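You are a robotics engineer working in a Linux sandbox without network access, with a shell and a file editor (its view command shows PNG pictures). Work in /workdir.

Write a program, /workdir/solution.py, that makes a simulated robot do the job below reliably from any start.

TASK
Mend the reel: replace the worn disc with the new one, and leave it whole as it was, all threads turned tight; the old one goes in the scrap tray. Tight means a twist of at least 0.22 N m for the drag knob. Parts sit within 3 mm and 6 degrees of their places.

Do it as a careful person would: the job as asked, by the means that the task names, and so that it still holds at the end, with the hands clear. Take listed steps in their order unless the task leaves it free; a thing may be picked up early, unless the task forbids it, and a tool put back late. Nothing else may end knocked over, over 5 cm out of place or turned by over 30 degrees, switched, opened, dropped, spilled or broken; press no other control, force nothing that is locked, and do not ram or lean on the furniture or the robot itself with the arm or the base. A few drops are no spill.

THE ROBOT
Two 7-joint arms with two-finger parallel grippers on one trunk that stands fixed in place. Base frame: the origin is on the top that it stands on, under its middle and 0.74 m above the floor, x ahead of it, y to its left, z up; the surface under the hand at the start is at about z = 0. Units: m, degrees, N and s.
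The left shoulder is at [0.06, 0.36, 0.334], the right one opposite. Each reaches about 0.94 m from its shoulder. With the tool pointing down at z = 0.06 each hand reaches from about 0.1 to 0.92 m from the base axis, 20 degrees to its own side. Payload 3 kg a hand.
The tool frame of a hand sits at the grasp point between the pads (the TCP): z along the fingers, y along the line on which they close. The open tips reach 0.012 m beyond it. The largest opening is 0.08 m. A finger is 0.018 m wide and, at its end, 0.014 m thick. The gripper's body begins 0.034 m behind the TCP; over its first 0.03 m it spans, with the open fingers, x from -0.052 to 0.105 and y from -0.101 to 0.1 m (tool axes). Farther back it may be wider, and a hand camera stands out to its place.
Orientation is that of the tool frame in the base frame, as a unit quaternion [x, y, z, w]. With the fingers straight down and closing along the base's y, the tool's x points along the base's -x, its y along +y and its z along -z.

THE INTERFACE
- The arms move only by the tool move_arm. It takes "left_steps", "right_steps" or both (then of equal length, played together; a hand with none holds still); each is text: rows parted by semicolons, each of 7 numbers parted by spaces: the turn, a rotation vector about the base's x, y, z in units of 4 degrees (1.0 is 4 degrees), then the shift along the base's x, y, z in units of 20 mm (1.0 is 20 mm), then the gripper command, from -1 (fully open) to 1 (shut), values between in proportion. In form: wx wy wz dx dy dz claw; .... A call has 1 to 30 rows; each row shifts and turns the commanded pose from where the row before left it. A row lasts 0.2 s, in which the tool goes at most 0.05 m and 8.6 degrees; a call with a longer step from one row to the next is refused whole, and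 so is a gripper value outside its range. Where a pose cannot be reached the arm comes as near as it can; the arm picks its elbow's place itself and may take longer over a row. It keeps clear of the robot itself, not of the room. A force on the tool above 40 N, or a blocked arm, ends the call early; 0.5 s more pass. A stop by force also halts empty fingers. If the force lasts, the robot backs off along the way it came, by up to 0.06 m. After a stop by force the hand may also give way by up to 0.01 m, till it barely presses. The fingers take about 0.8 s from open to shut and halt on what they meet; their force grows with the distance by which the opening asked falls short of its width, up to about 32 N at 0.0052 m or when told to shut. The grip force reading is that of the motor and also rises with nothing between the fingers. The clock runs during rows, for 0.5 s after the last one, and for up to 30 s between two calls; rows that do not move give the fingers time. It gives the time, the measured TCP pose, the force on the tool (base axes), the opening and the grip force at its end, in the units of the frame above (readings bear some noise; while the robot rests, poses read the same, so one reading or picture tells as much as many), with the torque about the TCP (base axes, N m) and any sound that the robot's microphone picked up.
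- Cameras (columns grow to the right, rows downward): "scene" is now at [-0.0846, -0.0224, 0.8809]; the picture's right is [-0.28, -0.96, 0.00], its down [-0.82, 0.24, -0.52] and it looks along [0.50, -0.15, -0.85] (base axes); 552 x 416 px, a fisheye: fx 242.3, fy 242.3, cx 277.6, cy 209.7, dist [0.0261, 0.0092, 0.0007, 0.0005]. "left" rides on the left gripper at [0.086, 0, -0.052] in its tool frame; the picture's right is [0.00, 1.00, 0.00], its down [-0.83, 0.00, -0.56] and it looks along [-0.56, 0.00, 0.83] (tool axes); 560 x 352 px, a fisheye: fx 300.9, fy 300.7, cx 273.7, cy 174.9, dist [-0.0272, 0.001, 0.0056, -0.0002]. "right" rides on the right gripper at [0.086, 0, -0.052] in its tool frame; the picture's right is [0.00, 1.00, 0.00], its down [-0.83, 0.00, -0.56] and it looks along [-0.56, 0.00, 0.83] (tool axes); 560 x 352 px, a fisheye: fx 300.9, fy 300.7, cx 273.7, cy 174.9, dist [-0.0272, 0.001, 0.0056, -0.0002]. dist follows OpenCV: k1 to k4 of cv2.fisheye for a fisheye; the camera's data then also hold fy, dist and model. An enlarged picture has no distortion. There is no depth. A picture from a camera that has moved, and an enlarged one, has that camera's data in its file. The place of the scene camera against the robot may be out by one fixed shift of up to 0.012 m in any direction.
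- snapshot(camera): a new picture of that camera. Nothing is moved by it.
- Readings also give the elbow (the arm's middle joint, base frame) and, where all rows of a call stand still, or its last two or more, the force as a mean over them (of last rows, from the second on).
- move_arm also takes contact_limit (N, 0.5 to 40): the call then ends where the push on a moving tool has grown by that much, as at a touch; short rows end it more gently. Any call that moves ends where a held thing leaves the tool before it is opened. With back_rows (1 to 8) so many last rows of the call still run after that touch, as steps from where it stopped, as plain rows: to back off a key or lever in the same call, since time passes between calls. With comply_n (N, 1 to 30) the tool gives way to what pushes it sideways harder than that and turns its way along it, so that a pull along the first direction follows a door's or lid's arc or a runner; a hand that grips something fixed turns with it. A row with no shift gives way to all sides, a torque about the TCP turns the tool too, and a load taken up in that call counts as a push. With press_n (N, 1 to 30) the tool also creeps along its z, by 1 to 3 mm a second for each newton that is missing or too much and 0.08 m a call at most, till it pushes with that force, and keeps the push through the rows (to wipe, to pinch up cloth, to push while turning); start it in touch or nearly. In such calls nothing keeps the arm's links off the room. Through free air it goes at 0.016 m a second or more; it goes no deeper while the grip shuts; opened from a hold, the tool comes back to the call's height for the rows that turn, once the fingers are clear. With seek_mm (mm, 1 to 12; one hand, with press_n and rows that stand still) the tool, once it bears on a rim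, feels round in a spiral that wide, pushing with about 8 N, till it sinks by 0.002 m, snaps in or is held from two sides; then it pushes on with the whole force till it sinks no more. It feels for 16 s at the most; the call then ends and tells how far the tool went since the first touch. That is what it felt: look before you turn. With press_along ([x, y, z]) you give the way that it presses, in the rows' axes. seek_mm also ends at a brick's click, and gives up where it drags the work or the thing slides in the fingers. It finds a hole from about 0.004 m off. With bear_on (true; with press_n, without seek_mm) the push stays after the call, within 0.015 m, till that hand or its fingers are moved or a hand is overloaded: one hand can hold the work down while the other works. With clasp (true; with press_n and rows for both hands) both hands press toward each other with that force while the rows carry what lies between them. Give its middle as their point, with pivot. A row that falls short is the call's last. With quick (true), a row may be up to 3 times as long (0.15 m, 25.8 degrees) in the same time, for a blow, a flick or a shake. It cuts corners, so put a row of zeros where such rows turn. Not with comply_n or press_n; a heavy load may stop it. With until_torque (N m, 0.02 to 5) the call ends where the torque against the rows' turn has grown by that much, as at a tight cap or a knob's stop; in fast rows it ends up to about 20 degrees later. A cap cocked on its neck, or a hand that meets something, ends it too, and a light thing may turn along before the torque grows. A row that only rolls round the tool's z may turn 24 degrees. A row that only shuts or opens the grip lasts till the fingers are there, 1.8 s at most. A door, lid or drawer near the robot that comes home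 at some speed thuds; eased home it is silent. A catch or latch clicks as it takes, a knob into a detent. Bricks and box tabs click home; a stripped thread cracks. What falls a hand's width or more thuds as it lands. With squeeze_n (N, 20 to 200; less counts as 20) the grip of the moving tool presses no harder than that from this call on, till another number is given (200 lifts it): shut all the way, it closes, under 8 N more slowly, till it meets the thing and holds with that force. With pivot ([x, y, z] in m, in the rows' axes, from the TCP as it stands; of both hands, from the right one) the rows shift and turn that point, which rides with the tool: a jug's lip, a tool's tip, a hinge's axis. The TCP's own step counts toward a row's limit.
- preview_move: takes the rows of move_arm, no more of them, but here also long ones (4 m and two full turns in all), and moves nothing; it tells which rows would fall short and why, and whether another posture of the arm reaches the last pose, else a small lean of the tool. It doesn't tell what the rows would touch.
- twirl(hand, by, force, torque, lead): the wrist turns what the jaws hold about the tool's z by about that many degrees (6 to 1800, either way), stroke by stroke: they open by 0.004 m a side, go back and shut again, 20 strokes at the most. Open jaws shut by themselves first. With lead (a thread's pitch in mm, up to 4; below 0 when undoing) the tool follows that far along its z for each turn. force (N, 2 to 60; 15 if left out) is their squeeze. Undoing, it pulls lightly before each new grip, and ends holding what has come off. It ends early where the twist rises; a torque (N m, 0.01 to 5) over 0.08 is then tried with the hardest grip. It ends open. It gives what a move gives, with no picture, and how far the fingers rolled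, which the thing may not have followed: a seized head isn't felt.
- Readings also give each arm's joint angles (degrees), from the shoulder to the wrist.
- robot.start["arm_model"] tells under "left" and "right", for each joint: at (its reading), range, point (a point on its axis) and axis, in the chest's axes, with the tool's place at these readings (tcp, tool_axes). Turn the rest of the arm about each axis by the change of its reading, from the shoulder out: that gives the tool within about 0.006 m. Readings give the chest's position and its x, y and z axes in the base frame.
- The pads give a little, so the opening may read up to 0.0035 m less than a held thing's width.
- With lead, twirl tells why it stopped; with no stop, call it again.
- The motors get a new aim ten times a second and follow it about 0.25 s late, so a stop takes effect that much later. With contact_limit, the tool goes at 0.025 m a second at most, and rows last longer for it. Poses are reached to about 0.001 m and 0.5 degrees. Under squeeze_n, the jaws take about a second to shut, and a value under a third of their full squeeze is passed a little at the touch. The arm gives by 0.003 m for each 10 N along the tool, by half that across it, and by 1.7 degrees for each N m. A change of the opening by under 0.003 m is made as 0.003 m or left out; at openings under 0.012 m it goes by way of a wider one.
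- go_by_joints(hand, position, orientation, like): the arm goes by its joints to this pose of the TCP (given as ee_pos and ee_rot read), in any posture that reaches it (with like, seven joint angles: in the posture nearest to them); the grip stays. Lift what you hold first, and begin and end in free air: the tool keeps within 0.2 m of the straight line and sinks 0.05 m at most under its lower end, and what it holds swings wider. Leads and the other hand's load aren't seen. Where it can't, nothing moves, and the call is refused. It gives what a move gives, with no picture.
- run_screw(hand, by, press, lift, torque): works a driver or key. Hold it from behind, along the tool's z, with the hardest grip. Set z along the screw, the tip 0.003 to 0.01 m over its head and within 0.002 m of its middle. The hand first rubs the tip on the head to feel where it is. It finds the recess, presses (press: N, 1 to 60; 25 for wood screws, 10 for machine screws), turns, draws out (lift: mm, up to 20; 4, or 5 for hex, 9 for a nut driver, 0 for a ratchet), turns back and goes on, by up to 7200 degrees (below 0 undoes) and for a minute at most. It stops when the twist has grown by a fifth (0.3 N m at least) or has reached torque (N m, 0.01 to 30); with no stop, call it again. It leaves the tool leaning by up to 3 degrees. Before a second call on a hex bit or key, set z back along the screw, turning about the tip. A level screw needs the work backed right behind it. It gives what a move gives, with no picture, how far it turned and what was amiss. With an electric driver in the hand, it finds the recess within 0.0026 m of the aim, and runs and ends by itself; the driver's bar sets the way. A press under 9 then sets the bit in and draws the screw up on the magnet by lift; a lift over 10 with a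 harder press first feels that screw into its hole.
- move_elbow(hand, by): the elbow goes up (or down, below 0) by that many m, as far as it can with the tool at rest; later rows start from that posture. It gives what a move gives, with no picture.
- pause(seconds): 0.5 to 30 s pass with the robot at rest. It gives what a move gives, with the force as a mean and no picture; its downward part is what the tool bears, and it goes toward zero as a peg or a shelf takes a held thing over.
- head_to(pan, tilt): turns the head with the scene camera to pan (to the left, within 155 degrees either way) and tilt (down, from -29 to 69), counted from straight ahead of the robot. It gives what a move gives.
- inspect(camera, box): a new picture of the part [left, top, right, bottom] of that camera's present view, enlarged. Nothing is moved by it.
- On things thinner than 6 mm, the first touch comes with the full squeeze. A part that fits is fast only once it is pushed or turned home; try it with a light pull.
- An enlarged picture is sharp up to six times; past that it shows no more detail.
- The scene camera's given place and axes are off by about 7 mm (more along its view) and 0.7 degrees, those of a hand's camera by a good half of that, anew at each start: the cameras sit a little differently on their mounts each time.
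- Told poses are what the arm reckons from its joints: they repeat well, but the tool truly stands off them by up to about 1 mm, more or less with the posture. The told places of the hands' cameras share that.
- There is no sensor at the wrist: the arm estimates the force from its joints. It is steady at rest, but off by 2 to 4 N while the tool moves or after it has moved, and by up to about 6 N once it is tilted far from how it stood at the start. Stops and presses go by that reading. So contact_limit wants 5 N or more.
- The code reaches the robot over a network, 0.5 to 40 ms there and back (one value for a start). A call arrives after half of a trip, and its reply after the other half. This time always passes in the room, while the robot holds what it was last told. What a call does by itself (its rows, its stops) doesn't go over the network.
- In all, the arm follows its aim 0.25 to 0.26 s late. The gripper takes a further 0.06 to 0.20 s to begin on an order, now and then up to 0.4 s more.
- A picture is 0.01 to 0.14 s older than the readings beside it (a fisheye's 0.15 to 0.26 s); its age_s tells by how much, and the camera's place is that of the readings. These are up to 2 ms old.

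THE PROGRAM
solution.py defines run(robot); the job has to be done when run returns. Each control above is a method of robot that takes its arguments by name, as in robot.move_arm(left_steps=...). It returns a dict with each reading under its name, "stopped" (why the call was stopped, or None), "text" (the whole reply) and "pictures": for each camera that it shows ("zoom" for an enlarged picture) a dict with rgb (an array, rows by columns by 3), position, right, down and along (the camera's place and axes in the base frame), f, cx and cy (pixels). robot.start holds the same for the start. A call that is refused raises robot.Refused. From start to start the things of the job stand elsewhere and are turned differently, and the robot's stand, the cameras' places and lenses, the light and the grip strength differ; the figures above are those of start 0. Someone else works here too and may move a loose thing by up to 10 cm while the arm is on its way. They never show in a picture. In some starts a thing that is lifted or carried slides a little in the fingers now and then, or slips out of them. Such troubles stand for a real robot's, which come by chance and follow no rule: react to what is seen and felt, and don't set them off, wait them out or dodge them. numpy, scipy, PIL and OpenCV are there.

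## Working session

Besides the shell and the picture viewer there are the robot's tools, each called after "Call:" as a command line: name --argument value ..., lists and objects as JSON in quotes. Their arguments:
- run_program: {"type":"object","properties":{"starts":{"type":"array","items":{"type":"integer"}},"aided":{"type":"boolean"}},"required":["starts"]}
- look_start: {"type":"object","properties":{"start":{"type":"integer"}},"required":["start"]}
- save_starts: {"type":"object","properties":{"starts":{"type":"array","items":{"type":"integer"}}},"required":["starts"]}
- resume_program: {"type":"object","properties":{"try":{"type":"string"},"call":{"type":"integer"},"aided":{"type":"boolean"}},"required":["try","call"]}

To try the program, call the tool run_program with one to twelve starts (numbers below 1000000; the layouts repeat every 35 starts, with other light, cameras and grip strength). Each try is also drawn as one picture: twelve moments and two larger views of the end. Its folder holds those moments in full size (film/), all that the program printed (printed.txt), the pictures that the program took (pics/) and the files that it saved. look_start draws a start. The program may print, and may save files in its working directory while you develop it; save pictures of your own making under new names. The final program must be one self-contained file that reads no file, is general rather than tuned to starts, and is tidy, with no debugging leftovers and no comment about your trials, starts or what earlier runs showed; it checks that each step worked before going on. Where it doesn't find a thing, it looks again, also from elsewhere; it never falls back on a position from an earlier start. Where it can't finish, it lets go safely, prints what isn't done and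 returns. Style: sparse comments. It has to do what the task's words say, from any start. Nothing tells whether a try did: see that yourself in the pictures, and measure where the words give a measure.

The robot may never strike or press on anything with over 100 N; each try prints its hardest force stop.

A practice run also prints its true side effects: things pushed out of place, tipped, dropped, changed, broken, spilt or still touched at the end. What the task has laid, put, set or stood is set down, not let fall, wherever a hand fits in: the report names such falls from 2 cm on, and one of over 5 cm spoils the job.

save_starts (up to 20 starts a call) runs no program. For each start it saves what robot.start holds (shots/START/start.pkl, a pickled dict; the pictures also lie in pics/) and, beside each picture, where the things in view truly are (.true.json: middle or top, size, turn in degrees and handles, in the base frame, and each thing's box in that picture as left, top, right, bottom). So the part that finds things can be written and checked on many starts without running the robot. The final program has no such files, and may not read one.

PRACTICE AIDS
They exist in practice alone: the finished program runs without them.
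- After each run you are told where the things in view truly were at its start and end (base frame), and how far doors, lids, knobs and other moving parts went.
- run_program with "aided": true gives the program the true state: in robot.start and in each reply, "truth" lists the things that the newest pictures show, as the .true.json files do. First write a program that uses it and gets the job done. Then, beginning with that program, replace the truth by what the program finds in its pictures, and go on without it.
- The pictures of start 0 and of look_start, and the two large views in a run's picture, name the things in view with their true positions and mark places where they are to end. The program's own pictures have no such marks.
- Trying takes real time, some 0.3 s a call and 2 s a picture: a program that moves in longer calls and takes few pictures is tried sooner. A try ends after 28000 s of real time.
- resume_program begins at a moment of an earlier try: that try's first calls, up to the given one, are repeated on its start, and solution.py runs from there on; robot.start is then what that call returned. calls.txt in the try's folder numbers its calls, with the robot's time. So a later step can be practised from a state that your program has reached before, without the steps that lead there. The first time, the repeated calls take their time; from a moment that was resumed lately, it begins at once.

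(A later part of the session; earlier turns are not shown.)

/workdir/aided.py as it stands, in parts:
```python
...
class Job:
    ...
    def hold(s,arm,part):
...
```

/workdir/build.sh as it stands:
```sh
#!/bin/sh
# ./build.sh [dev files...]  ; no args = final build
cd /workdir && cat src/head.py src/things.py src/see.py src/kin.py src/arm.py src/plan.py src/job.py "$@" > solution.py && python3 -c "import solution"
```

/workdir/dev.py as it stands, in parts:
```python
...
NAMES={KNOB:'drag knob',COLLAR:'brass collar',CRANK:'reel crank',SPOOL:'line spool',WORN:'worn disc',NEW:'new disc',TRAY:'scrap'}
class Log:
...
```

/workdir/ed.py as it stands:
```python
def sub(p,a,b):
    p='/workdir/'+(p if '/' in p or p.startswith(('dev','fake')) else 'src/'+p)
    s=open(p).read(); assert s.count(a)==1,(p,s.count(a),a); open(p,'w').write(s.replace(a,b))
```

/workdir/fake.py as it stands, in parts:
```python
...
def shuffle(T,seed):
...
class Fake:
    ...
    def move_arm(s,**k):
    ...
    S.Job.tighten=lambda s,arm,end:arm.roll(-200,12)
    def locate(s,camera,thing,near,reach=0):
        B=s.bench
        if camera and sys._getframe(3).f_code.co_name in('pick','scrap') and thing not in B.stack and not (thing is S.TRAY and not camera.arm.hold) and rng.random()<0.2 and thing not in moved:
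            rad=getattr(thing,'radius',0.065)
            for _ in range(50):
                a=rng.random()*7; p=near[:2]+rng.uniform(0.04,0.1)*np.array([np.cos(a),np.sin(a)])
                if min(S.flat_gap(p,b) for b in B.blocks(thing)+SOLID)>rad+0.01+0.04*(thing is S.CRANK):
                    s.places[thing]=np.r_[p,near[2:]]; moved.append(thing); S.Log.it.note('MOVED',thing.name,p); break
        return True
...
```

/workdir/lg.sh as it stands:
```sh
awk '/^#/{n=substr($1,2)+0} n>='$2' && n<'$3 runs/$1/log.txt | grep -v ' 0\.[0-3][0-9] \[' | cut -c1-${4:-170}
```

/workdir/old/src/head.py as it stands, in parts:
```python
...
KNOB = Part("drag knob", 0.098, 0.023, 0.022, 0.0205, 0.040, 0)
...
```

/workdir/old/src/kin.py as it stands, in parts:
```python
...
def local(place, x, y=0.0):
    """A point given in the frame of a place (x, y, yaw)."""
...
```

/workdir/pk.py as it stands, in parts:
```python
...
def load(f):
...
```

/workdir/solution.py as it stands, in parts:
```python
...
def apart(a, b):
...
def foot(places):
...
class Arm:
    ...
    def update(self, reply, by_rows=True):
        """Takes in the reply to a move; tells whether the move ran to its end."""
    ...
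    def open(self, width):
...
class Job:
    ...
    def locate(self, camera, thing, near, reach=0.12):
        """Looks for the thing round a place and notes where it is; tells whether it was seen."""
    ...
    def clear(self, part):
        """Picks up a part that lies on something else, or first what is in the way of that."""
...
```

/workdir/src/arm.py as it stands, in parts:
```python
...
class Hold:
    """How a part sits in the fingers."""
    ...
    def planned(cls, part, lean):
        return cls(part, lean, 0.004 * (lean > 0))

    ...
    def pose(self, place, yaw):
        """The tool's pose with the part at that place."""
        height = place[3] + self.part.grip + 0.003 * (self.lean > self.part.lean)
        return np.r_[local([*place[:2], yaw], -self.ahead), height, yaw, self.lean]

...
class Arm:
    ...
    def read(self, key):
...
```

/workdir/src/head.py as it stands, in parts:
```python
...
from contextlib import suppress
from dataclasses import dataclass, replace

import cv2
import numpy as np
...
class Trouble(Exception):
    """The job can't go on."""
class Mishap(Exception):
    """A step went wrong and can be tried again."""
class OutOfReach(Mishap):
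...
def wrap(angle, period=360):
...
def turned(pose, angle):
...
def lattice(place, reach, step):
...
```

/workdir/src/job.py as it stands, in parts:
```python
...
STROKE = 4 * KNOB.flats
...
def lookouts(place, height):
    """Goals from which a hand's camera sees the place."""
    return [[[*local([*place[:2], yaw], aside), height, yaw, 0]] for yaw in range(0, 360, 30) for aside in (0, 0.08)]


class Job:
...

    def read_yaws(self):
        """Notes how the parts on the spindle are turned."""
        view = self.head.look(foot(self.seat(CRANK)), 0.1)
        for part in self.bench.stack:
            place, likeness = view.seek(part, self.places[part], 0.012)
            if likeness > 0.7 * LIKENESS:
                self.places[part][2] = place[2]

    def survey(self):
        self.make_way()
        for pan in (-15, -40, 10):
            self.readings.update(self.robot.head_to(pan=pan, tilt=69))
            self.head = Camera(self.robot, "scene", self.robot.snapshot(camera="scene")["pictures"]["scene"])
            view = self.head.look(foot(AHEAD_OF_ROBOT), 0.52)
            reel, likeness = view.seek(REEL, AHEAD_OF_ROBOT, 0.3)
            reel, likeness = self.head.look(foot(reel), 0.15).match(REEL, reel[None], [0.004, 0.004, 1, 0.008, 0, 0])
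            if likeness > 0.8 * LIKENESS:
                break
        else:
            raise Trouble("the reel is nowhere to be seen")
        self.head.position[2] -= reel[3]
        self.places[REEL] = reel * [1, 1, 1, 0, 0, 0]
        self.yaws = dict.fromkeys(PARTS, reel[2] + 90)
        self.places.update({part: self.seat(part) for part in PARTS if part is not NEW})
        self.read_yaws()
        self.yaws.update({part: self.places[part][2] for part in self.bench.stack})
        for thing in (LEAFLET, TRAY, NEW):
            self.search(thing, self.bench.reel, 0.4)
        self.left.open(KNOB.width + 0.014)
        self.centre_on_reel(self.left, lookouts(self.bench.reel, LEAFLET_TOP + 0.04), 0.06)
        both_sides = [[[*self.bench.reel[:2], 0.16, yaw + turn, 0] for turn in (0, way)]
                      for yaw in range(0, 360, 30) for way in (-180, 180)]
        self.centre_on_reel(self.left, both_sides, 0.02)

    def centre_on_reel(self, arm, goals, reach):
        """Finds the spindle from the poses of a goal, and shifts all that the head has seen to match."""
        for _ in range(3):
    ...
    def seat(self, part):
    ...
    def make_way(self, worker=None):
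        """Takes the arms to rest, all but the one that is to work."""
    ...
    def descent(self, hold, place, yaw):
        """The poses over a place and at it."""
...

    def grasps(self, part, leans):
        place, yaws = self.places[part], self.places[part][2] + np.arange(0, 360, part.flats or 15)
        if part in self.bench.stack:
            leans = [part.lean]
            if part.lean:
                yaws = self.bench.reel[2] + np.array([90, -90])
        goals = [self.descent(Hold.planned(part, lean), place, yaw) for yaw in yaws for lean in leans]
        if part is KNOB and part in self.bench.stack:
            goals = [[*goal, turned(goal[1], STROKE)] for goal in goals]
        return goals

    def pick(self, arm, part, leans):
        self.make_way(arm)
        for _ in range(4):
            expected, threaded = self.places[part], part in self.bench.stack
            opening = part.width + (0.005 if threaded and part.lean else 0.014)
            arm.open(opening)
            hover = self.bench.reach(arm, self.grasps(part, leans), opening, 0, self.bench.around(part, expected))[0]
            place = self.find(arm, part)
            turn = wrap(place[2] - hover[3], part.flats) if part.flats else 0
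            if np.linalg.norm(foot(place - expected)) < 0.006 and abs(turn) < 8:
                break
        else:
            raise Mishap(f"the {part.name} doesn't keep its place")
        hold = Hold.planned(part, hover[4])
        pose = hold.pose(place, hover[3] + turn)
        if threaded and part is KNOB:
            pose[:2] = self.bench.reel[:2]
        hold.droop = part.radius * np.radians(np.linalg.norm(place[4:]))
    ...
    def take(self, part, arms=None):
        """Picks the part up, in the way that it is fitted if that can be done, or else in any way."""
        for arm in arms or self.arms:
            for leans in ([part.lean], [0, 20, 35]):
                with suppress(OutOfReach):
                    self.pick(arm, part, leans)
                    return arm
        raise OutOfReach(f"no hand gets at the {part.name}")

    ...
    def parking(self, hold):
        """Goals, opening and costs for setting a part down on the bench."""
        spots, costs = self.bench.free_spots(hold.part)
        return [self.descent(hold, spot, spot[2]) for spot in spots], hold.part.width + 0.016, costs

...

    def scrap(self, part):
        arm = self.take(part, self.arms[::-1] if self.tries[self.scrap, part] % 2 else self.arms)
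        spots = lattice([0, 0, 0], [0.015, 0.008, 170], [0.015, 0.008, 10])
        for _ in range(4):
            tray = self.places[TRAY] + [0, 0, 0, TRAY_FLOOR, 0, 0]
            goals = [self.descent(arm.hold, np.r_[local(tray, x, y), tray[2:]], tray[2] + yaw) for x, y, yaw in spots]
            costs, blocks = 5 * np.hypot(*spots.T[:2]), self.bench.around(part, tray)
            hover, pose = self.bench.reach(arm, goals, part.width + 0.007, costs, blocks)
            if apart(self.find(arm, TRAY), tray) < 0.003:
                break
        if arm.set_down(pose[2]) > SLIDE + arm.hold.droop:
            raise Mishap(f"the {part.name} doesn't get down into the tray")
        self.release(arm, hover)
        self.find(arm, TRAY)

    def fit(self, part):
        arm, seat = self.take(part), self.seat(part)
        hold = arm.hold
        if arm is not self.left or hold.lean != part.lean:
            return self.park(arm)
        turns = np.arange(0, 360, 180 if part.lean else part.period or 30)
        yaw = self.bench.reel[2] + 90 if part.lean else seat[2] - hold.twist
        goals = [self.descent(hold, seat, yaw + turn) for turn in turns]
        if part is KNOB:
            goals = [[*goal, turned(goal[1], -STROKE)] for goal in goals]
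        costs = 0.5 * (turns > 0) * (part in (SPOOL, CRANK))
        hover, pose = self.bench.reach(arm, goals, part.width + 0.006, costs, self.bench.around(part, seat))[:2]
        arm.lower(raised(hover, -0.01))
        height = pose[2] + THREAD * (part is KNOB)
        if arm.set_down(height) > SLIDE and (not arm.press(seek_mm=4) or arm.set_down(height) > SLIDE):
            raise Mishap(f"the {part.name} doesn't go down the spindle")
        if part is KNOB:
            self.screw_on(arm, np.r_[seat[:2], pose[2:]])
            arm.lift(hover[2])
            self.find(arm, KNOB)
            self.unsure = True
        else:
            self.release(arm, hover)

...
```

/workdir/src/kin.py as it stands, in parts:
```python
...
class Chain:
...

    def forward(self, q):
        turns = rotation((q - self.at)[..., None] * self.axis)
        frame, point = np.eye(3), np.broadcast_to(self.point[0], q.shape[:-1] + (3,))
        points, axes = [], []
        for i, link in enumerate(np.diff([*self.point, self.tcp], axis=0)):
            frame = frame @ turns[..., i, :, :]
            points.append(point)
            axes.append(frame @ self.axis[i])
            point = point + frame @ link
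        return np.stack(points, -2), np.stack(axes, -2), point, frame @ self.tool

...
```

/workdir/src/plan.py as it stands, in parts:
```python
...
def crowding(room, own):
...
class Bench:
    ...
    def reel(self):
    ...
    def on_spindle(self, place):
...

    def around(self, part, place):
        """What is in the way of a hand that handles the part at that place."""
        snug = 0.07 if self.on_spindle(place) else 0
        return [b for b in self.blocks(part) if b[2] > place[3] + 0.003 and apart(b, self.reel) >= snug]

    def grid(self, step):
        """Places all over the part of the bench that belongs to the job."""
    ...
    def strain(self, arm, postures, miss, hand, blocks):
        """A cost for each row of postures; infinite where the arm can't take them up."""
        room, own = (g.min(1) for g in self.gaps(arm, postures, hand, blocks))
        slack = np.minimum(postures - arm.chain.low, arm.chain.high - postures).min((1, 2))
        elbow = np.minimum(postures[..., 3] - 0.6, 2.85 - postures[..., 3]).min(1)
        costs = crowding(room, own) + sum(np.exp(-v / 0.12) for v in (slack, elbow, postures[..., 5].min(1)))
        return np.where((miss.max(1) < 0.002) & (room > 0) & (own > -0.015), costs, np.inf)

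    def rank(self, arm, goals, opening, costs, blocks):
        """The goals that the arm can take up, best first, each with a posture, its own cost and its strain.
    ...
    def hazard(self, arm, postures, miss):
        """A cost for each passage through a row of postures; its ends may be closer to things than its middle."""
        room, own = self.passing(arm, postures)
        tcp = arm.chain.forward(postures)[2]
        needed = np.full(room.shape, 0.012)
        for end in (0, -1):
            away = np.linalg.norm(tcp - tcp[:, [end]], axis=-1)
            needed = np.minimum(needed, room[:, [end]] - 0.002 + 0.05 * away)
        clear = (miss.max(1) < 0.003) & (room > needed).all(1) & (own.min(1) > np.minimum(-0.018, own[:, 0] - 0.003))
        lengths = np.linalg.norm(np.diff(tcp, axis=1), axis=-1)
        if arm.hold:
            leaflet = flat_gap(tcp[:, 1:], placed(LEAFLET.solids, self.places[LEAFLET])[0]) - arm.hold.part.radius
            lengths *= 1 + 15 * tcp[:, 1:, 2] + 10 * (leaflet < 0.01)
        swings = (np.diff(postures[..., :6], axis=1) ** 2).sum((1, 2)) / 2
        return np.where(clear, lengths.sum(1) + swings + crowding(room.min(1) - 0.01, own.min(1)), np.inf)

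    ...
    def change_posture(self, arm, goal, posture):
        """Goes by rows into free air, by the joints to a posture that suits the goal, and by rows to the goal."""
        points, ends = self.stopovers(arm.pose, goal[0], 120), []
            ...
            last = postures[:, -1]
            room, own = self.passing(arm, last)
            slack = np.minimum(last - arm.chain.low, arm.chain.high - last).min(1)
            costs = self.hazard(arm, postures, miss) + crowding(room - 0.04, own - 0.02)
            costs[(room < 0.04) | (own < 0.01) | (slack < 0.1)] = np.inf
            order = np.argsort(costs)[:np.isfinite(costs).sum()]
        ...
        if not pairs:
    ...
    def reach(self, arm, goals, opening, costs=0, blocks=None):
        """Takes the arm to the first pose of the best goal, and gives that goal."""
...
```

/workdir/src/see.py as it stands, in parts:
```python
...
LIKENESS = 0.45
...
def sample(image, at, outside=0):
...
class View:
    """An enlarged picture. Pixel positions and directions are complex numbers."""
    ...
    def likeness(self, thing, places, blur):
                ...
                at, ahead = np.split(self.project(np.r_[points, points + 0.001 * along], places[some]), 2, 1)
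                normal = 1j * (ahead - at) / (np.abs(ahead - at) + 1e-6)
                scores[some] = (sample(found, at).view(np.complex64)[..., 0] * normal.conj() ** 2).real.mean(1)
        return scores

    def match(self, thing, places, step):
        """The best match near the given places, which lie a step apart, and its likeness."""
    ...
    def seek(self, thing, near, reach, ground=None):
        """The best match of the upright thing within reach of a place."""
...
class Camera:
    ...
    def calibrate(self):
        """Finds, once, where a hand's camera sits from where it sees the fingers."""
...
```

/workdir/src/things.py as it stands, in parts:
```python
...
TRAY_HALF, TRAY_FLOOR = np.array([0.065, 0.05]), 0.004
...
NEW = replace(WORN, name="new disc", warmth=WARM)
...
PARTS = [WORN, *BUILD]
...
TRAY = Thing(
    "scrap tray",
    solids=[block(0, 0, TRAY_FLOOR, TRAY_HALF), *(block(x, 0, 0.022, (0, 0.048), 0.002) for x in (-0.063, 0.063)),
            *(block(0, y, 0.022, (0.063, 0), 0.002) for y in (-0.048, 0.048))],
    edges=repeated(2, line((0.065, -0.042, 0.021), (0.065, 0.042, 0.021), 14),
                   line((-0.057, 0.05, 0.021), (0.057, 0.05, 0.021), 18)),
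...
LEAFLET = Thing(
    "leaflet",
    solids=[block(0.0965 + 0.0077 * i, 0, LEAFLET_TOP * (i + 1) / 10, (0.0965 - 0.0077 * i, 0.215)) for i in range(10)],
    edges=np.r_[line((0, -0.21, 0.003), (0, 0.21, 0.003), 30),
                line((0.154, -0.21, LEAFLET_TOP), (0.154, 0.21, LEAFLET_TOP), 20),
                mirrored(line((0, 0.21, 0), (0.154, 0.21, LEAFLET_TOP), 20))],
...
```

```bash
cd /workdir && grep -E 'new disc 0\.[4-9]|MISHAP|STEP' runs/024_start54/log.txt | head -16 | cut -c1-130; sh lg.sh 024_start115 152 158 220; sh lg.sh 024_start115 179 182 190;  for d in runs/024_*; do grep preview $d/log.txt | sed -E 's/.*(left|right) hand would fall short: row [0-9, to]+\(row [0-9]+: ([^;]*);.*/\1 \2/' | cut -c1-90 | sort | uniq -c | sed "s|^|${d#runs/} |"; done; awk '{print $4}' runs/023_start115/calls.txt | uniq -c | awk '{n+=$1; if($1>25) printf "%s %d-%d ", $2, n-$1+1,n}'
```

```text
>> see p0023 scene new disc 0.44 [0.3004 -0.3939 0.0] [-0.0 0.0 0.0] err [12.4 5.1 0.0] 0.2s
>> see p0023 scene new disc 0.46 [0.3019 -0.3926 -0.0017] [2.0 8.0 -8.0] err [13.9 6.4 -1.7] 0.1s
>> see p0026 scene new disc 0.88 [0.2738 -0.614 -0.0099] [-4.0 30.0 44.0] err [-14.2 -215.0 -9.9] 0.1s
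>> STEP ('clear' 'new disc')
>> MISHAP the new disc is not where it was
>> see p0072 scene new disc 0.43 [0.2899 -0.4001 0.0] [-0.0 0.0 0.0] err [1.9 -1.1 0.0] 0.2s
>> see p0072 scene new disc 0.44 [0.2895 -0.4006 0.0006] [-7.0 -8.0 3.0] err [1.5 -1.6 0.6] 0.1s
>> see p0082 scene new disc 0.49 [0.3906 0.3224 -0.0039] [-22.0 0.0 57.0] err [102.6 721.4 -3.9] 0.1s
>> STEP ('clear' 'new disc')
>> MISHAP the new disc is not where it was
>> see p0104 scene new disc 0.43 [0.2899 -0.4001 0.0] [-0.0 0.0 0.0] err [1.9 -1.1 0.0] 0.2s
>> see p0104 scene new disc 0.44 [0.2893 -0.4005 0.0013] [-8.0 -9.0 3.0] err [1.3 -1.5 1.3] 0.1s
>> see p0118 left new disc 0.77 [0.2243 0.1759 0.0079] [-4.0 14.0 -27.0] err [-63.7 574.9 7.9] 0.1s
>> STEP ('clear' 'new disc')
>> MISHAP the new disc is not where it was
>> see p0141 scene new disc 0.55 [0.2655 -0.3652 0.0013] [-8.0 55.0 25.0] err [-22.5 33.8 1.3] 0.1s
#152 mo r* 22r contact=12 t357 [0.2279 -0.0609 0.1461] [135.6 35] F[0.0 -1.0 -1.3] Tz-0.15 o0.0528 g26.5 
      TRUTH worn disc [0.226, -0.057, 0.134] y-45.0 t0
#154 mo r* 30r t366 [0.3521 -0.0332 0.2373] [-55.0 35] F[-0.7 0.6 -1.7] Tz-0.04 o0.0528 g26.8 
      TRUTH worn disc [0.354, -0.035, 0.224] y124.0 t0
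#155 mo r* 30r t372 [0.0518 0.1377 0.2379] [124.1 35] F[-0.5 -1.7 1.2] Tz-0.15 o0.0528 g27.2 right hand out of reach approached as far as the arm can: row 26 (row 26: joint 1 7 at its end (1 is at the shoulder); short by
      TRUTH worn disc [0.051, 0.141, 0.225] y-57.0 t0
>> MISHAP the right arm was held up
#157 mo r* 30r t379 [0.1652 0.0482 0.2804] [76.0 35] F[-2.3 0.3 -0.3] Tz-0.14 o0.0351 g0.1 heard: thud | stopped in row 14 (right hand): the held thing left the tool
      TRUTH worn disc [0.146, 0.068, 0.005] y-110.0 t0
>> MISHAP the worn disc left the fingers
#179 mo l* 11r contact=12 t417 [0.1494 0.0653 0.064] [135.9 35] F[1.3 -0.2 -1.0] Tz0.09 o0.0528 g26.4 
      TRUTH worn disc [0.146, 0.069, 0.054] y-110.0 t0
#181 mo l* 30r t422 [0.1565 0.1177 0.222] [120.1 35] F[-0.3 -0.8 -1.6] Tz-0.2 o0.0325 g0.0 heard: thud | stopped in row 15 (left hand): the held thing left the tool
      TRUTH worn disc [0.149, 0.093, 0.005] y-137.0 t0
>> MISHAP the worn disc left the fingers
move_arm 38-88 preview_move 202-308 preview_move 310-582 move_arm 673-735 
```

```bash
cd /workdir
cat > t_fp2.py <<'E'
import glob,pickle,sys,numpy as np,cv2,random,importlib.util
from collections import defaultdict
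spec=importlib.util.spec_from_file_location('S',sys.argv[1]); S=importlib.util.module_from_spec(spec); sys.modules['S']=S; spec.loader.exec_module(S)
class R: start=pickle.load(open('shots/19/start.pkl','rb'))
job=S.Job(R); TH={t.name:t for t in S.PARTS+[S.REEL,S.TRAY,S.LEAFLET]}
files=sorted(glob.glob('runs/02[014]_*/p0*.pkl')); random.seed(1); random.shuffle(files)
rec=[]; om=S.View.match
def m(s,*a):
    r=om(s,*a); rec.append(r[1]); return r
S.View.match=m
class Cam:
    arm=None
    def look(s,*a): return s.v
T=defaultdict(list); Fp=defaultdict(list); n=0
for f in files:
    d=pickle.load(open(f,'rb'))
    if d['tag']!='locate' or 'leaflet' not in d['places']: continue
    n+=1
    if n>int(sys.argv[2]): break
    c=Cam(); c.v=S.View({**d['pic'],'rgb':cv2.imdecode(d['pic']['rgb'],1)},d['position'],d['axes'])
    for name,place in d['places'].items():
        t=TH[name]; job.places.clear(); job.places.update({TH[k]:v.copy() for k,v in d['places'].items()}); rec.clear()
        if np.allclose(S.foot(place),d['point']) and t is not S.REEL:
            job.locate(c,t,place); T[name,d['camera']=='scene'].append(rec[0])
        elif t in S.PARTS and S.apart(place,d['point'])>.22 and random.random()<.6:
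            job.locate(c,t,np.array([*d['point'][:2],0,0,0,0])); Fp[name].append((rec+[0,0])[:3])
for k in sorted(T): print('true',k,len(T[k]),np.percentile(T[k],[0,15,50]).round(2))
for k in sorted(Fp): print('false',k,len(Fp[k]),np.max(Fp[k],0).round(2),np.percentile(Fp[k],90,axis=0).round(2))
E
./build.sh; cp solution.py tmp/s_old.py; python3 - <<'E'
from ed import sub
sub('see.py','''                normal = 1j * (ahead - at) / (np.abs(ahead - at) + 1e-6)
                scores[some] = (sample(found, at).view(np.complex64)[..., 0] * normal.conj() ** 2).real.mean(1)
''','''                expected = -((ahead - at) / (np.abs(ahead - at) + 1e-6)) ** 2
                expected -= expected.mean(1, keepdims=True)
                scores[some] = (sample(found, at).view(np.complex64)[..., 0] * expected.conj()).real.mean(1)
''')
E
./build.sh; cp solution.py tmp/s_new.py; export OMP_NUM_THREADS=1 OPENBLAS_NUM_THREADS=1; (timeout 560 python3 t_fp2.py tmp/s_old.py 330 > tmp/a.txt 2>&1 & timeout 560 python3 t_fp2.py tmp/s_new.py 330 > tmp/b.txt 2>&1; wait); paste tmp/a.txt <(sed 's/^[^[]*//' tmp/b.txt)
```

```text
true ('brass collar', False) 43 [0.44 0.49 0.65]	[0.47 0.51 0.64]
true ('brass collar', True) 5 [0.62 0.71 0.79]	[0.63 0.7  0.79]
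true ('crank', False) 23 [0.52 0.57 0.64]	[0.5  0.55 0.63]
true ('crank', True) 8 [0.67 0.72 0.74]	[0.64 0.69 0.7 ]
true ('drag knob', False) 37 [0.54 0.63 0.66]	[0.53 0.62 0.65]
true ('drag knob', True) 6 [0.56 0.59 0.64]	[0.56 0.59 0.64]
true ('leaflet', True) 23 [0.68 0.7  0.72]	[0.65 0.67 0.69]
true ('new disc', False) 17 [0.69 0.7  0.72]	[0.69 0.7  0.72]
true ('new disc', True) 13 [0.13 0.15 0.77]	[0.12 0.15 0.77]
true ('scrap tray', False) 22 [0.53 0.61 0.68]	[0.53 0.6  0.66]
true ('scrap tray', True) 24 [0.74 0.82 0.84]	[0.73 0.8  0.82]
true ('spool', False) 34 [0.64 0.78 0.8 ]	[0.61 0.77 0.8 ]
true ('spool', True) 6 [0.85 0.85 0.86]	[0.84 0.85 0.86]
true ('worn disc', False) 21 [0.62 0.64 0.77]	[0.62 0.64 0.77]
true ('worn disc', True) 9 [0.57 0.8  0.8 ]	[0.58 0.8  0.8 ]
false brass collar 57 [0.42 0.28 0.69] [0.38 0.   0.44]	[0.42 0.29 0.54] [0.38 0.   0.42]
false crank 79 [0.35 0.39 0.57] [0.31 0.23 0.35]	[0.35 0.34 0.37] [0.31 0.27 0.32]
false drag knob 67 [0.35 0.67 0.82] [0.31 0.15 0.34]	[0.35 0.67 0.35] [0.28 0.13 0.32]
false new disc 81 [0.46 0.53 0.86] [0.31 0.   0.45]	[0.46 0.54 0.49] [0.3  0.   0.37]
false spool 68 [0.35 0.42 0.58] [0.3  0.27 0.34]	[0.34 0.42 0.39] [0.3  0.26 0.33]
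false worn disc 83 [0.48 0.37 0.91] [0.36 0.26 0.47]	[0.48 0.32 0.52] [0.36 0.25 0.4 ]
```

```bash
cd /workdir && python3 - <<'E'
from ed import sub
s=open('src/job.py').read()
a=s.index('    def locate('); b=s.index('    def read_yaws(')
s=s[:a]+'''    def sight(self, camera, thing, near, reach=0.12):
        """The likeliest place of the thing round a place, and its likeness. A part may also hang high or lie askew."""
        view = camera.look(foot(near), reach + np.abs(thing.edges[:, :2]).max())
        place, likeness = view.seek(thing, near, reach, self.bench.ground)
        guesses = [(place, likeness, 0)]
        if thing in PARTS and (likeness < LIKENESS or not self.bench.on_spindle(place)):
            guesses.append((*view.match(thing, place[None], [0.004, 0.004, 6, 0.004, 12, 12]), -0.12))
            if apart(near, self.bench.reel) < reach:
                step, spread = [0.0004, 0.0004, 8 * (thing.period > 0), 0.002, 0, 0], [0, 0, thing.period / 2, 0.04, 0, 0]
                spindle = lattice([*self.bench.reel[:2], near[2], 0.068, 0, 0], spread, step)
                guesses.append((*view.match(thing, spindle, step), 0.03))
        scores = [likeness + odds + 0.08 * (np.linalg.norm(foot(p - near)) < 0.004) for p, likeness, odds in guesses]
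        place = guesses[np.argmax(scores)][0]
        place[3] = max(place[3], NEW.seat * self.bench.on_spindle(place))
        return place, max(scores)

    def locate(self, camera, thing, near):
        """Looks for the thing round a place and notes where it is; tells whether it was seen."""
        place, likeness = self.sight(camera, thing, near)
        seen = likeness > LIKENESS * (0.8 if camera.arm and camera.arm.hold else 1)
        if seen:
            self.places[thing] = place
        return seen

    def find(self, arm, thing):
        """The place of a thing that should be under the hand."""
        arm.camera.calibrate()
        if not any(self.locate(camera, thing, self.places[thing]) for camera in (arm.camera, self.head)):
            self.lost.add(thing)
            raise Mishap(f"the {thing.name} is not where it was")
        return self.places[thing]

    def search(self, thing, near, reach=0.12):
        """Looks all over the bench, nearest first: from the head, then from the hands."""
        def spots(step):
            return sorted(self.bench.grid(step), key=lambda spot: apart(spot, near))

        hints = []
        for spot in [self.sight(self.head, thing, near, reach)[0], *spots(0.2)]:
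            place, likeness = self.sight(self.head, thing, spot)
            if likeness > LIKENESS + 0.15 * (thing in PARTS):
                self.places[thing] = place
                return
            hints.append((place, likeness))
        for spot in [max(hints, key=lambda hint: hint[1])[0], near, *spots(0.14)]:
            for arm in self.arms:
                with suppress(OutOfReach):
                    if self.bench.rank(arm, lookouts(spot, 0.15), 0.08, 0, self.bench.blocks()):
                        self.make_way(arm)
                    self.bench.reach(arm, lookouts(spot, 0.15), 0.08)
                    arm.open(0.08)
                    if self.locate(arm.camera, thing, spot):
                        return
                    break
        raise Trouble(f"the {thing.name} is nowhere to be seen")

'''+s[b:]
open('src/job.py','w').write(s)
sub('job.py','''    return [[[*local([*place[:2], yaw], aside), height, yaw, 0]] for yaw in range(0, 360, 30) for aside in (0, 0.08)]''',
'''    return [[[*local([*place[:2], yaw], share * height), height, yaw, 0]]
            for yaw in range(0, 360, 30) for share in (0.2, 0.4)]''')
sub('job.py','for thing in (LEAFLET, TRAY, NEW):','for thing in (LEAFLET, TRAY):')
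sub('job.py','''        self.centre_on_reel(self.left, both_sides, 0.02)
''','''        self.centre_on_reel(self.left, both_sides, 0.02)
        self.make_way()
        self.search(NEW, self.bench.reel, 0.4)
''')
sub('job.py','''        raise OutOfReach(f"no hand gets at''','''        if part not in self.bench.stack:
            self.lost.add(part)
        raise OutOfReach(f"no hand gets at''')
sub('plan.py','''        return np.where(clear, lengths.sum(1) + swings + crowding(room.min(1) - 0.01, own.min(1)), np.inf)''',
'''        cramp = np.exp(-arm.chain.slack(postures).min(1) / 0.05)
        return np.where(clear, lengths.sum(1) + swings + cramp + crowding(room.min(1) - 0.01, own.min(1)), np.inf)''')
sub('plan.py','slack = np.minimum(postures - arm.chain.low, arm.chain.high - postures).min((1, 2))','slack = arm.chain.slack(postures).min(1)')
sub('plan.py','''            slack = np.minimum(last - arm.chain.low, arm.chain.high - last).min(1)
''','')
sub('plan.py','(slack < 0.1)','(arm.chain.slack(last) < 0.1)')
sub('kin.py','''    def forward(self, q):''','''    def slack(self, q):
        return np.minimum(q - self.low, self.high - q).min(-1)

    def forward(self, q):''')
sub('job.py','''        spots = lattice([0, 0, 0], [0.015, 0.008, 170], [0.015, 0.008, 10])
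        for _ in range(4):
            tray = self.places[TRAY] + [0, 0, 0, TRAY_FLOOR, 0, 0]
            goals = [self.descent(arm.hold, np.r_[local(tray, x, y), tray[2:]], tray[2] + yaw) for x, y, yaw in spots]
            costs, blocks = 5 * np.hypot(*spots.T[:2]), self.bench.around(part, tray)
            hover, pose = self.bench.reach(arm, goals, part.width + 0.007, costs, blocks)
''','''        for _ in range(4):
            tray = self.places[TRAY]
            hover, pose = self.bench.reach(arm, *self.scrapping(arm.hold))
''')
sub('job.py','''    def scrap(self, part):
''','''    def scrapping(self, hold):
        """Goals, opening, costs and obstacles for laying a part in the tray."""
        tray = self.places[TRAY] + [0, 0, 0, TRAY_FLOOR, 0, 0]
        spots = lattice([0, 0, 0], [0.015, 0.008, 170], [0.015, 0.008, 10])
        goals = [self.descent(hold, np.r_[local(tray, x, y), tray[2:]], tray[2] + yaw) for x, y, yaw in spots]
        return goals, hold.part.width + 0.007, 5 * np.hypot(*spots.T[:2]), self.bench.around(hold.part, tray)

    def scrap(self, part):
''')
E
./build.sh dev.py; cat > t_eff.py <<'E'
from fake import *
def setup(n):
    F=Fake(n); s=S.Job(S.Log(F)); s.make_way(); T={t['name']:t for t in F.start['truth']}
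    true=lambda n,d=0:np.array([*T[n].get('centre',T[n].get('top'))[:2],T[n]['yaw']+d,0,0,0.])
    s.places[S.REEL]=true('line spool',90); l=true('leaflet',90); l[:2]=S.local(l,-0.0965)
    s.yaws=dict.fromkeys(S.PARTS,true('line spool')[2]); s.places[S.WORN]=s.seat(S.WORN)
    s.places.update({S.LEAFLET:l,S.TRAY:true('scrap'),S.NEW:true('new disc')}); return s
best=lambda r:min([c+st for _,_,c,st in r],default=99)
if __name__=='__main__':
  os.chdir('/workdir/tmp')
  for n in sys.argv[1:]:
    s=setup(n); B=s.bench
    print(n,B.reel[:3].round(2),s.places[S.TRAY][:2],'reel L/R',*[f"{best(B.rank(a,s.grasps(S.WORN,[35]),.058,0,B.around(S.WORN,s.places[S.WORN]))):.1f}" for a in s.arms],
      'tray L35/L0/R35/R0',*[f"{best(B.rank(a,*s.scrapping(S.Hold.planned(S.WORN,l)))):.1f}" for a in s.arms for l in (35,0)])
E
python3 t_eff.py 0 4 5 6 7 8 10 11 15 16 17 19 104 106 109 111
```

```text
0 [ 0.22 -0.15  0.  ] [0.102 0.154] reel L/R 0.1 0.4 tray L35/L0/R35/R0 2.6 9.7 0.8 0.9
4 [ 0.17 -0.05  0.  ] [0.063 0.164] reel L/R 0.4 0.2 tray L35/L0/R35/R0 4.6 10.5 1.6 1.7
5 [ 0.23 -0.06 45.  ] [0.108 0.183] reel L/R 0.0 0.2 tray L35/L0/R35/R0 2.6 9.4 1.3 1.7
6 [ 0.27 -0.05  0.  ] [0.129 0.121] reel L/R 0.0 0.0 tray L35/L0/R35/R0 1.0 11.0 0.6 0.4
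7 [ 0.22 -0.1   0.  ] [0.079 0.172] reel L/R 0.2 0.1 tray L35/L0/R35/R0 2.8 9.9 0.9 1.5
8 [ 0.3  -0.13 45.  ] [0.103 0.065] reel L/R 0.0 0.6 tray L35/L0/R35/R0 1.7 2.5 0.5 0.6
10 [ 0.23 -0.06 45.  ] [0.024 0.165] reel L/R 0.0 0.2 tray L35/L0/R35/R0 3.0 11.2 2.3 1.9
11 [ 0.23 -0.13 45.  ] [0.133 0.045] reel L/R 0.0 1.3 tray L35/L0/R35/R0 1.0 1.4 0.5 0.5
15 [ 0.3  -0.13 45.  ] [0.113 0.152] reel L/R 0.0 0.6 tray L35/L0/R35/R0 1.5 9.6 0.9 0.6
16 [ 0.23 -0.06 45.  ] [0.074 0.165] reel L/R 0.0 0.2 tray L35/L0/R35/R0 2.2 10.7 1.4 1.5
17 [ 0.23 -0.06 45.  ] [0.005 0.197] reel L/R 0.0 0.2 tray L35/L0/R35/R0 3.4 10.4 2.3 3.0
19 [ 0.17 -0.15  0.  ] [0.149 0.125] reel L/R 0.1 0.6 tray L35/L0/R35/R0 1.2 10.6 0.6 0.3
104 [ 0.17 -0.2   0.  ] [0.23385061 0.08025308] reel L/R 0.3 2.8 tray L35/L0/R35/R0 0.6 1.2 0.4 0.3
106 [ 0.22 -0.2   0.  ] [0.09830576 0.10483216] reel L/R 0.1 1.4 tray L35/L0/R35/R0 1.9 12.2 0.5 0.8
109 [ 0.12 -0.1   0.  ] [0.17493142 0.15751287] reel L/R 1.4 1.5 tray L35/L0/R35/R0 1.5 9.9 0.5 0.4
111 [ 0.23 -0.2  45.  ] [ 0.0011921  -0.13834235] reel L/R 0.4 5.5 tray L35/L0/R35/R0 2.2 2.6 5.6 11.9
```

```bash
cd /workdir
for n in 106 114 111 118; do grep -E 'STEP|MOVED' tmp/f$n/log.txt | uniq | tail -2 | paste -s; done; python3 mont.py tmp/m.png 2 0.9 tmp/f106/map.png tmp/f114/map.png tmp/f111/map.png tmp/f118/map.png
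```

```text
>> STEP ('<lambda>' 'worn disc')	>> STEP ('fit' 'new disc')
>> STEP ('<lambda>' 'worn disc')	>> STEP ('fit' 'new disc')
>> MOVED scrap tray [0.0142 -0.1811]	>> STEP ('fit' 'new disc')
>> MOVED drag knob [0.4496 -0.0257]	>> STEP ('fit' 'drag knob')
```

View /workdir/tmp/m.png

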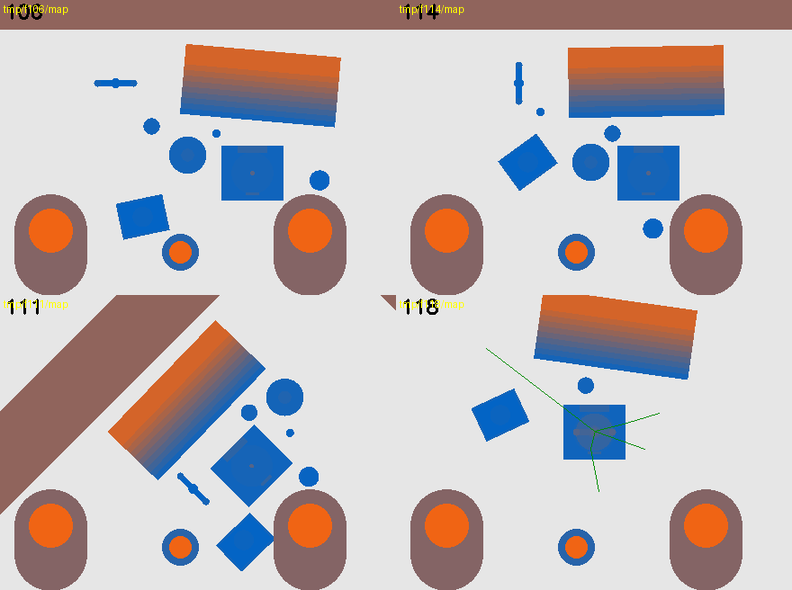

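```bash
cd /workdir && python3 - <<'E'
from ed import sub
sub('plan.py','''    def around(self, part, place):
        """What is in the way of a hand that handles the part at that place."""
        snug = 0.07 if self.on_spindle(place) else 0
        return [b for b in self.blocks(part) if b[2] > place[3] + 0.003 and apart(b, self.reel) >= snug]
''','''    def around(self, place):
        """What is in the way of a hand that handles a part at that place."""
        snug = 0.072 if self.on_spindle(place) else 0.001
        return [b for b in self.blocks() if b[2] > place[3] + 0.003 and apart(b, place) > snug]
''')
sub('job.py','self.bench.around(hold.part, tray)','self.bench.around(tray)')
sub('job.py','self.bench.around(part, seat)','self.bench.around(seat)')
s=open('src/job.py').read()
a=s.index('    def grasps('); b=s.index('            if np.linalg.norm(foot(place - expected))')
s=s[:a]+'''    def grasping(self, part, anyhow):
        """Goals, opening, costs and obstacles for gripping a part: as it is held for fitting, or anyhow."""
        place, threaded = self.places[part], part in self.bench.stack
        yaws, opening = place[2] + np.arange(0, 360, part.flats or 15), part.width + 0.014
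        if threaded and part.lean:
            yaws, opening = self.bench.reel[2] + np.array([90, -90]), part.width + 0.005
        leans, skews = ([0, 20, 35, 50, -25], [0, -20, 20]) if anyhow and not threaded else ([part.lean], [0])
        grips = list(product(yaws, leans, skews))
        goals = [self.descent(Hold.planned(part, lean), place, yaw + skew) for yaw, lean, skew in grips]
        if threaded and part is KNOB:
            goals = [[*goal, turned(goal[1], STROKE)] for goal in goals]
        return goals, opening, np.abs(grips) @ [0, 0.01, 0.02], self.bench.around(place)

    def pick(self, arm, part, anyhow):
        self.make_way(arm)
        for _ in range(4):
            expected, threaded, grasping = self.places[part], part in self.bench.stack, self.grasping(part, anyhow)
            arm.open(grasping[1])
            hover = self.bench.reach(arm, *grasping)[0]
            place = self.find(arm, part)
            turn = wrap(place[2] - expected[2], part.flats) if part.flats else 0
'''+s[b:]
open('src/job.py','w').write(s)
sub('job.py','''        for arm in arms or self.arms:
            for leans in ([part.lean], [0, 20, 35]):
                with suppress(OutOfReach):
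                    self.pick(arm, part, leans)
                    return arm
''','''        for arm, anyhow in product(arms or self.arms, (False, True)):
            with suppress(OutOfReach):
                self.pick(arm, part, anyhow)
                return arm
''')
sub('job.py','self.descent(hold, spot, spot[2]) for','self.descent(hold, spot, spot[2] - hold.twist) for')
sub('job.py','if arm is not self.left or hold.lean != part.lean:','if arm is not self.left or hold.lean != part.lean or abs(wrap(hold.twist, part.flats or 1)) > 5:')
sub('head.py','from dataclasses import dataclass, replace\n','from dataclasses import dataclass, replace\nfrom itertools import product\n')
sub('arm.py','0.004 * (lean > 0))','0.004 * np.sign(lean))')
sub('arm.py','0.003 * (self.lean > self.part.lean)','0.003 * (self.lean != 0 and not self.part.lean)')
E
cat > drop.py <<'E'

# emulated slips near edges
_rnd=None; _dropped=Counter()
def _raw(s,name,k):
    global _rnd
    _rnd=_rnd or np.random.default_rng(int(abs(s.start['pictures']['scene']['position'][0])*1e6))
    h='right' if 'right_steps' in k else 'left'; arm=s.job and getattr(s.job,h)
    if name=='move_arm' and len(k)==1 and arm.hold and _dropped[arm.hold.part]<1 and _rnd.random()<0.6:
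        rows=k[h+'_steps'].split(';'); P=arm.aim+0.02*np.cumsum([[float(v) for v in r.split()[3:6]] for r in rows],0)
        d=apart(P.T,s.job.bench.reel); ok=np.flatnonzero((d>0.012)&(d<0.085+arm.hold.part.radius)&(np.r_[1,np.abs(np.diff(d))]>1e-3))
        if len(ok):
            i=_rnd.choice(ok); part=arm.hold.part; _dropped[part]+=1
            s.r.move_arm(**{h+'_steps':';'.join(rows[:i+1])}); c=1-2*(part.width+0.012)/0.08
            s.r.move_arm(**{h+'_steps':f'0 0 0 0 0 0 {c:.3f};0 0 0 0 0 0 {c:.3f}'})
            r=s.r.move_arm(**{h+'_steps':'0 0 0 0 0 0 1;0 0 0 0 0 0 1;0 0 0 0 0 0 1'}); r['stopped']='emulated slip'
            t=[t for t in r.get('truth') or [] if t['name']==NAMES[part]]
            print(f'DROP r{1000*d[i]:.0f}',*[f"-> r{1000*apart(x['centre'],s.job.bench.reel):.0f} z{1000*x['centre'][2]:.0f} t{x.get('tilt')}" for x in t],end=' ')
            return r
    return getattr(s.r,name)(**k)
Log.raw=_raw
E
./build.sh dev.py
export OMP_NUM_THREADS=1 OPENBLAS_NUM_THREADS=1; (timeout 500 python3 fake.py 106 111 7 > tmp/a.txt 2>&1 & timeout 500 python3 fake.py 114 118 10 > tmp/b.txt 2>&1; wait); cat tmp/a.txt tmp/b.txt | cut -c1-150; ./build.sh dev.py drop.py
```

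```text
106 ok 96 489 gbj 0 0 carry 4.0 top 0.26 l:pick:0
111 ok 87 495 gbj 0 0 carry 4.1 top 0.38 l:pick:0
7 ok 91 464 gbj 1 0 carry 3.8 top 0.17 l:pick:0
114 ok 84 479 gbj 0 0 carry 3.8 top 0.17 l:pick:0
118 ok 99 455 gbj 0 0 carry 3.1 top 0.17 l:pick:0
10 ok 87 420 gbj 0 0 carry 2.9 top 0.19 
```

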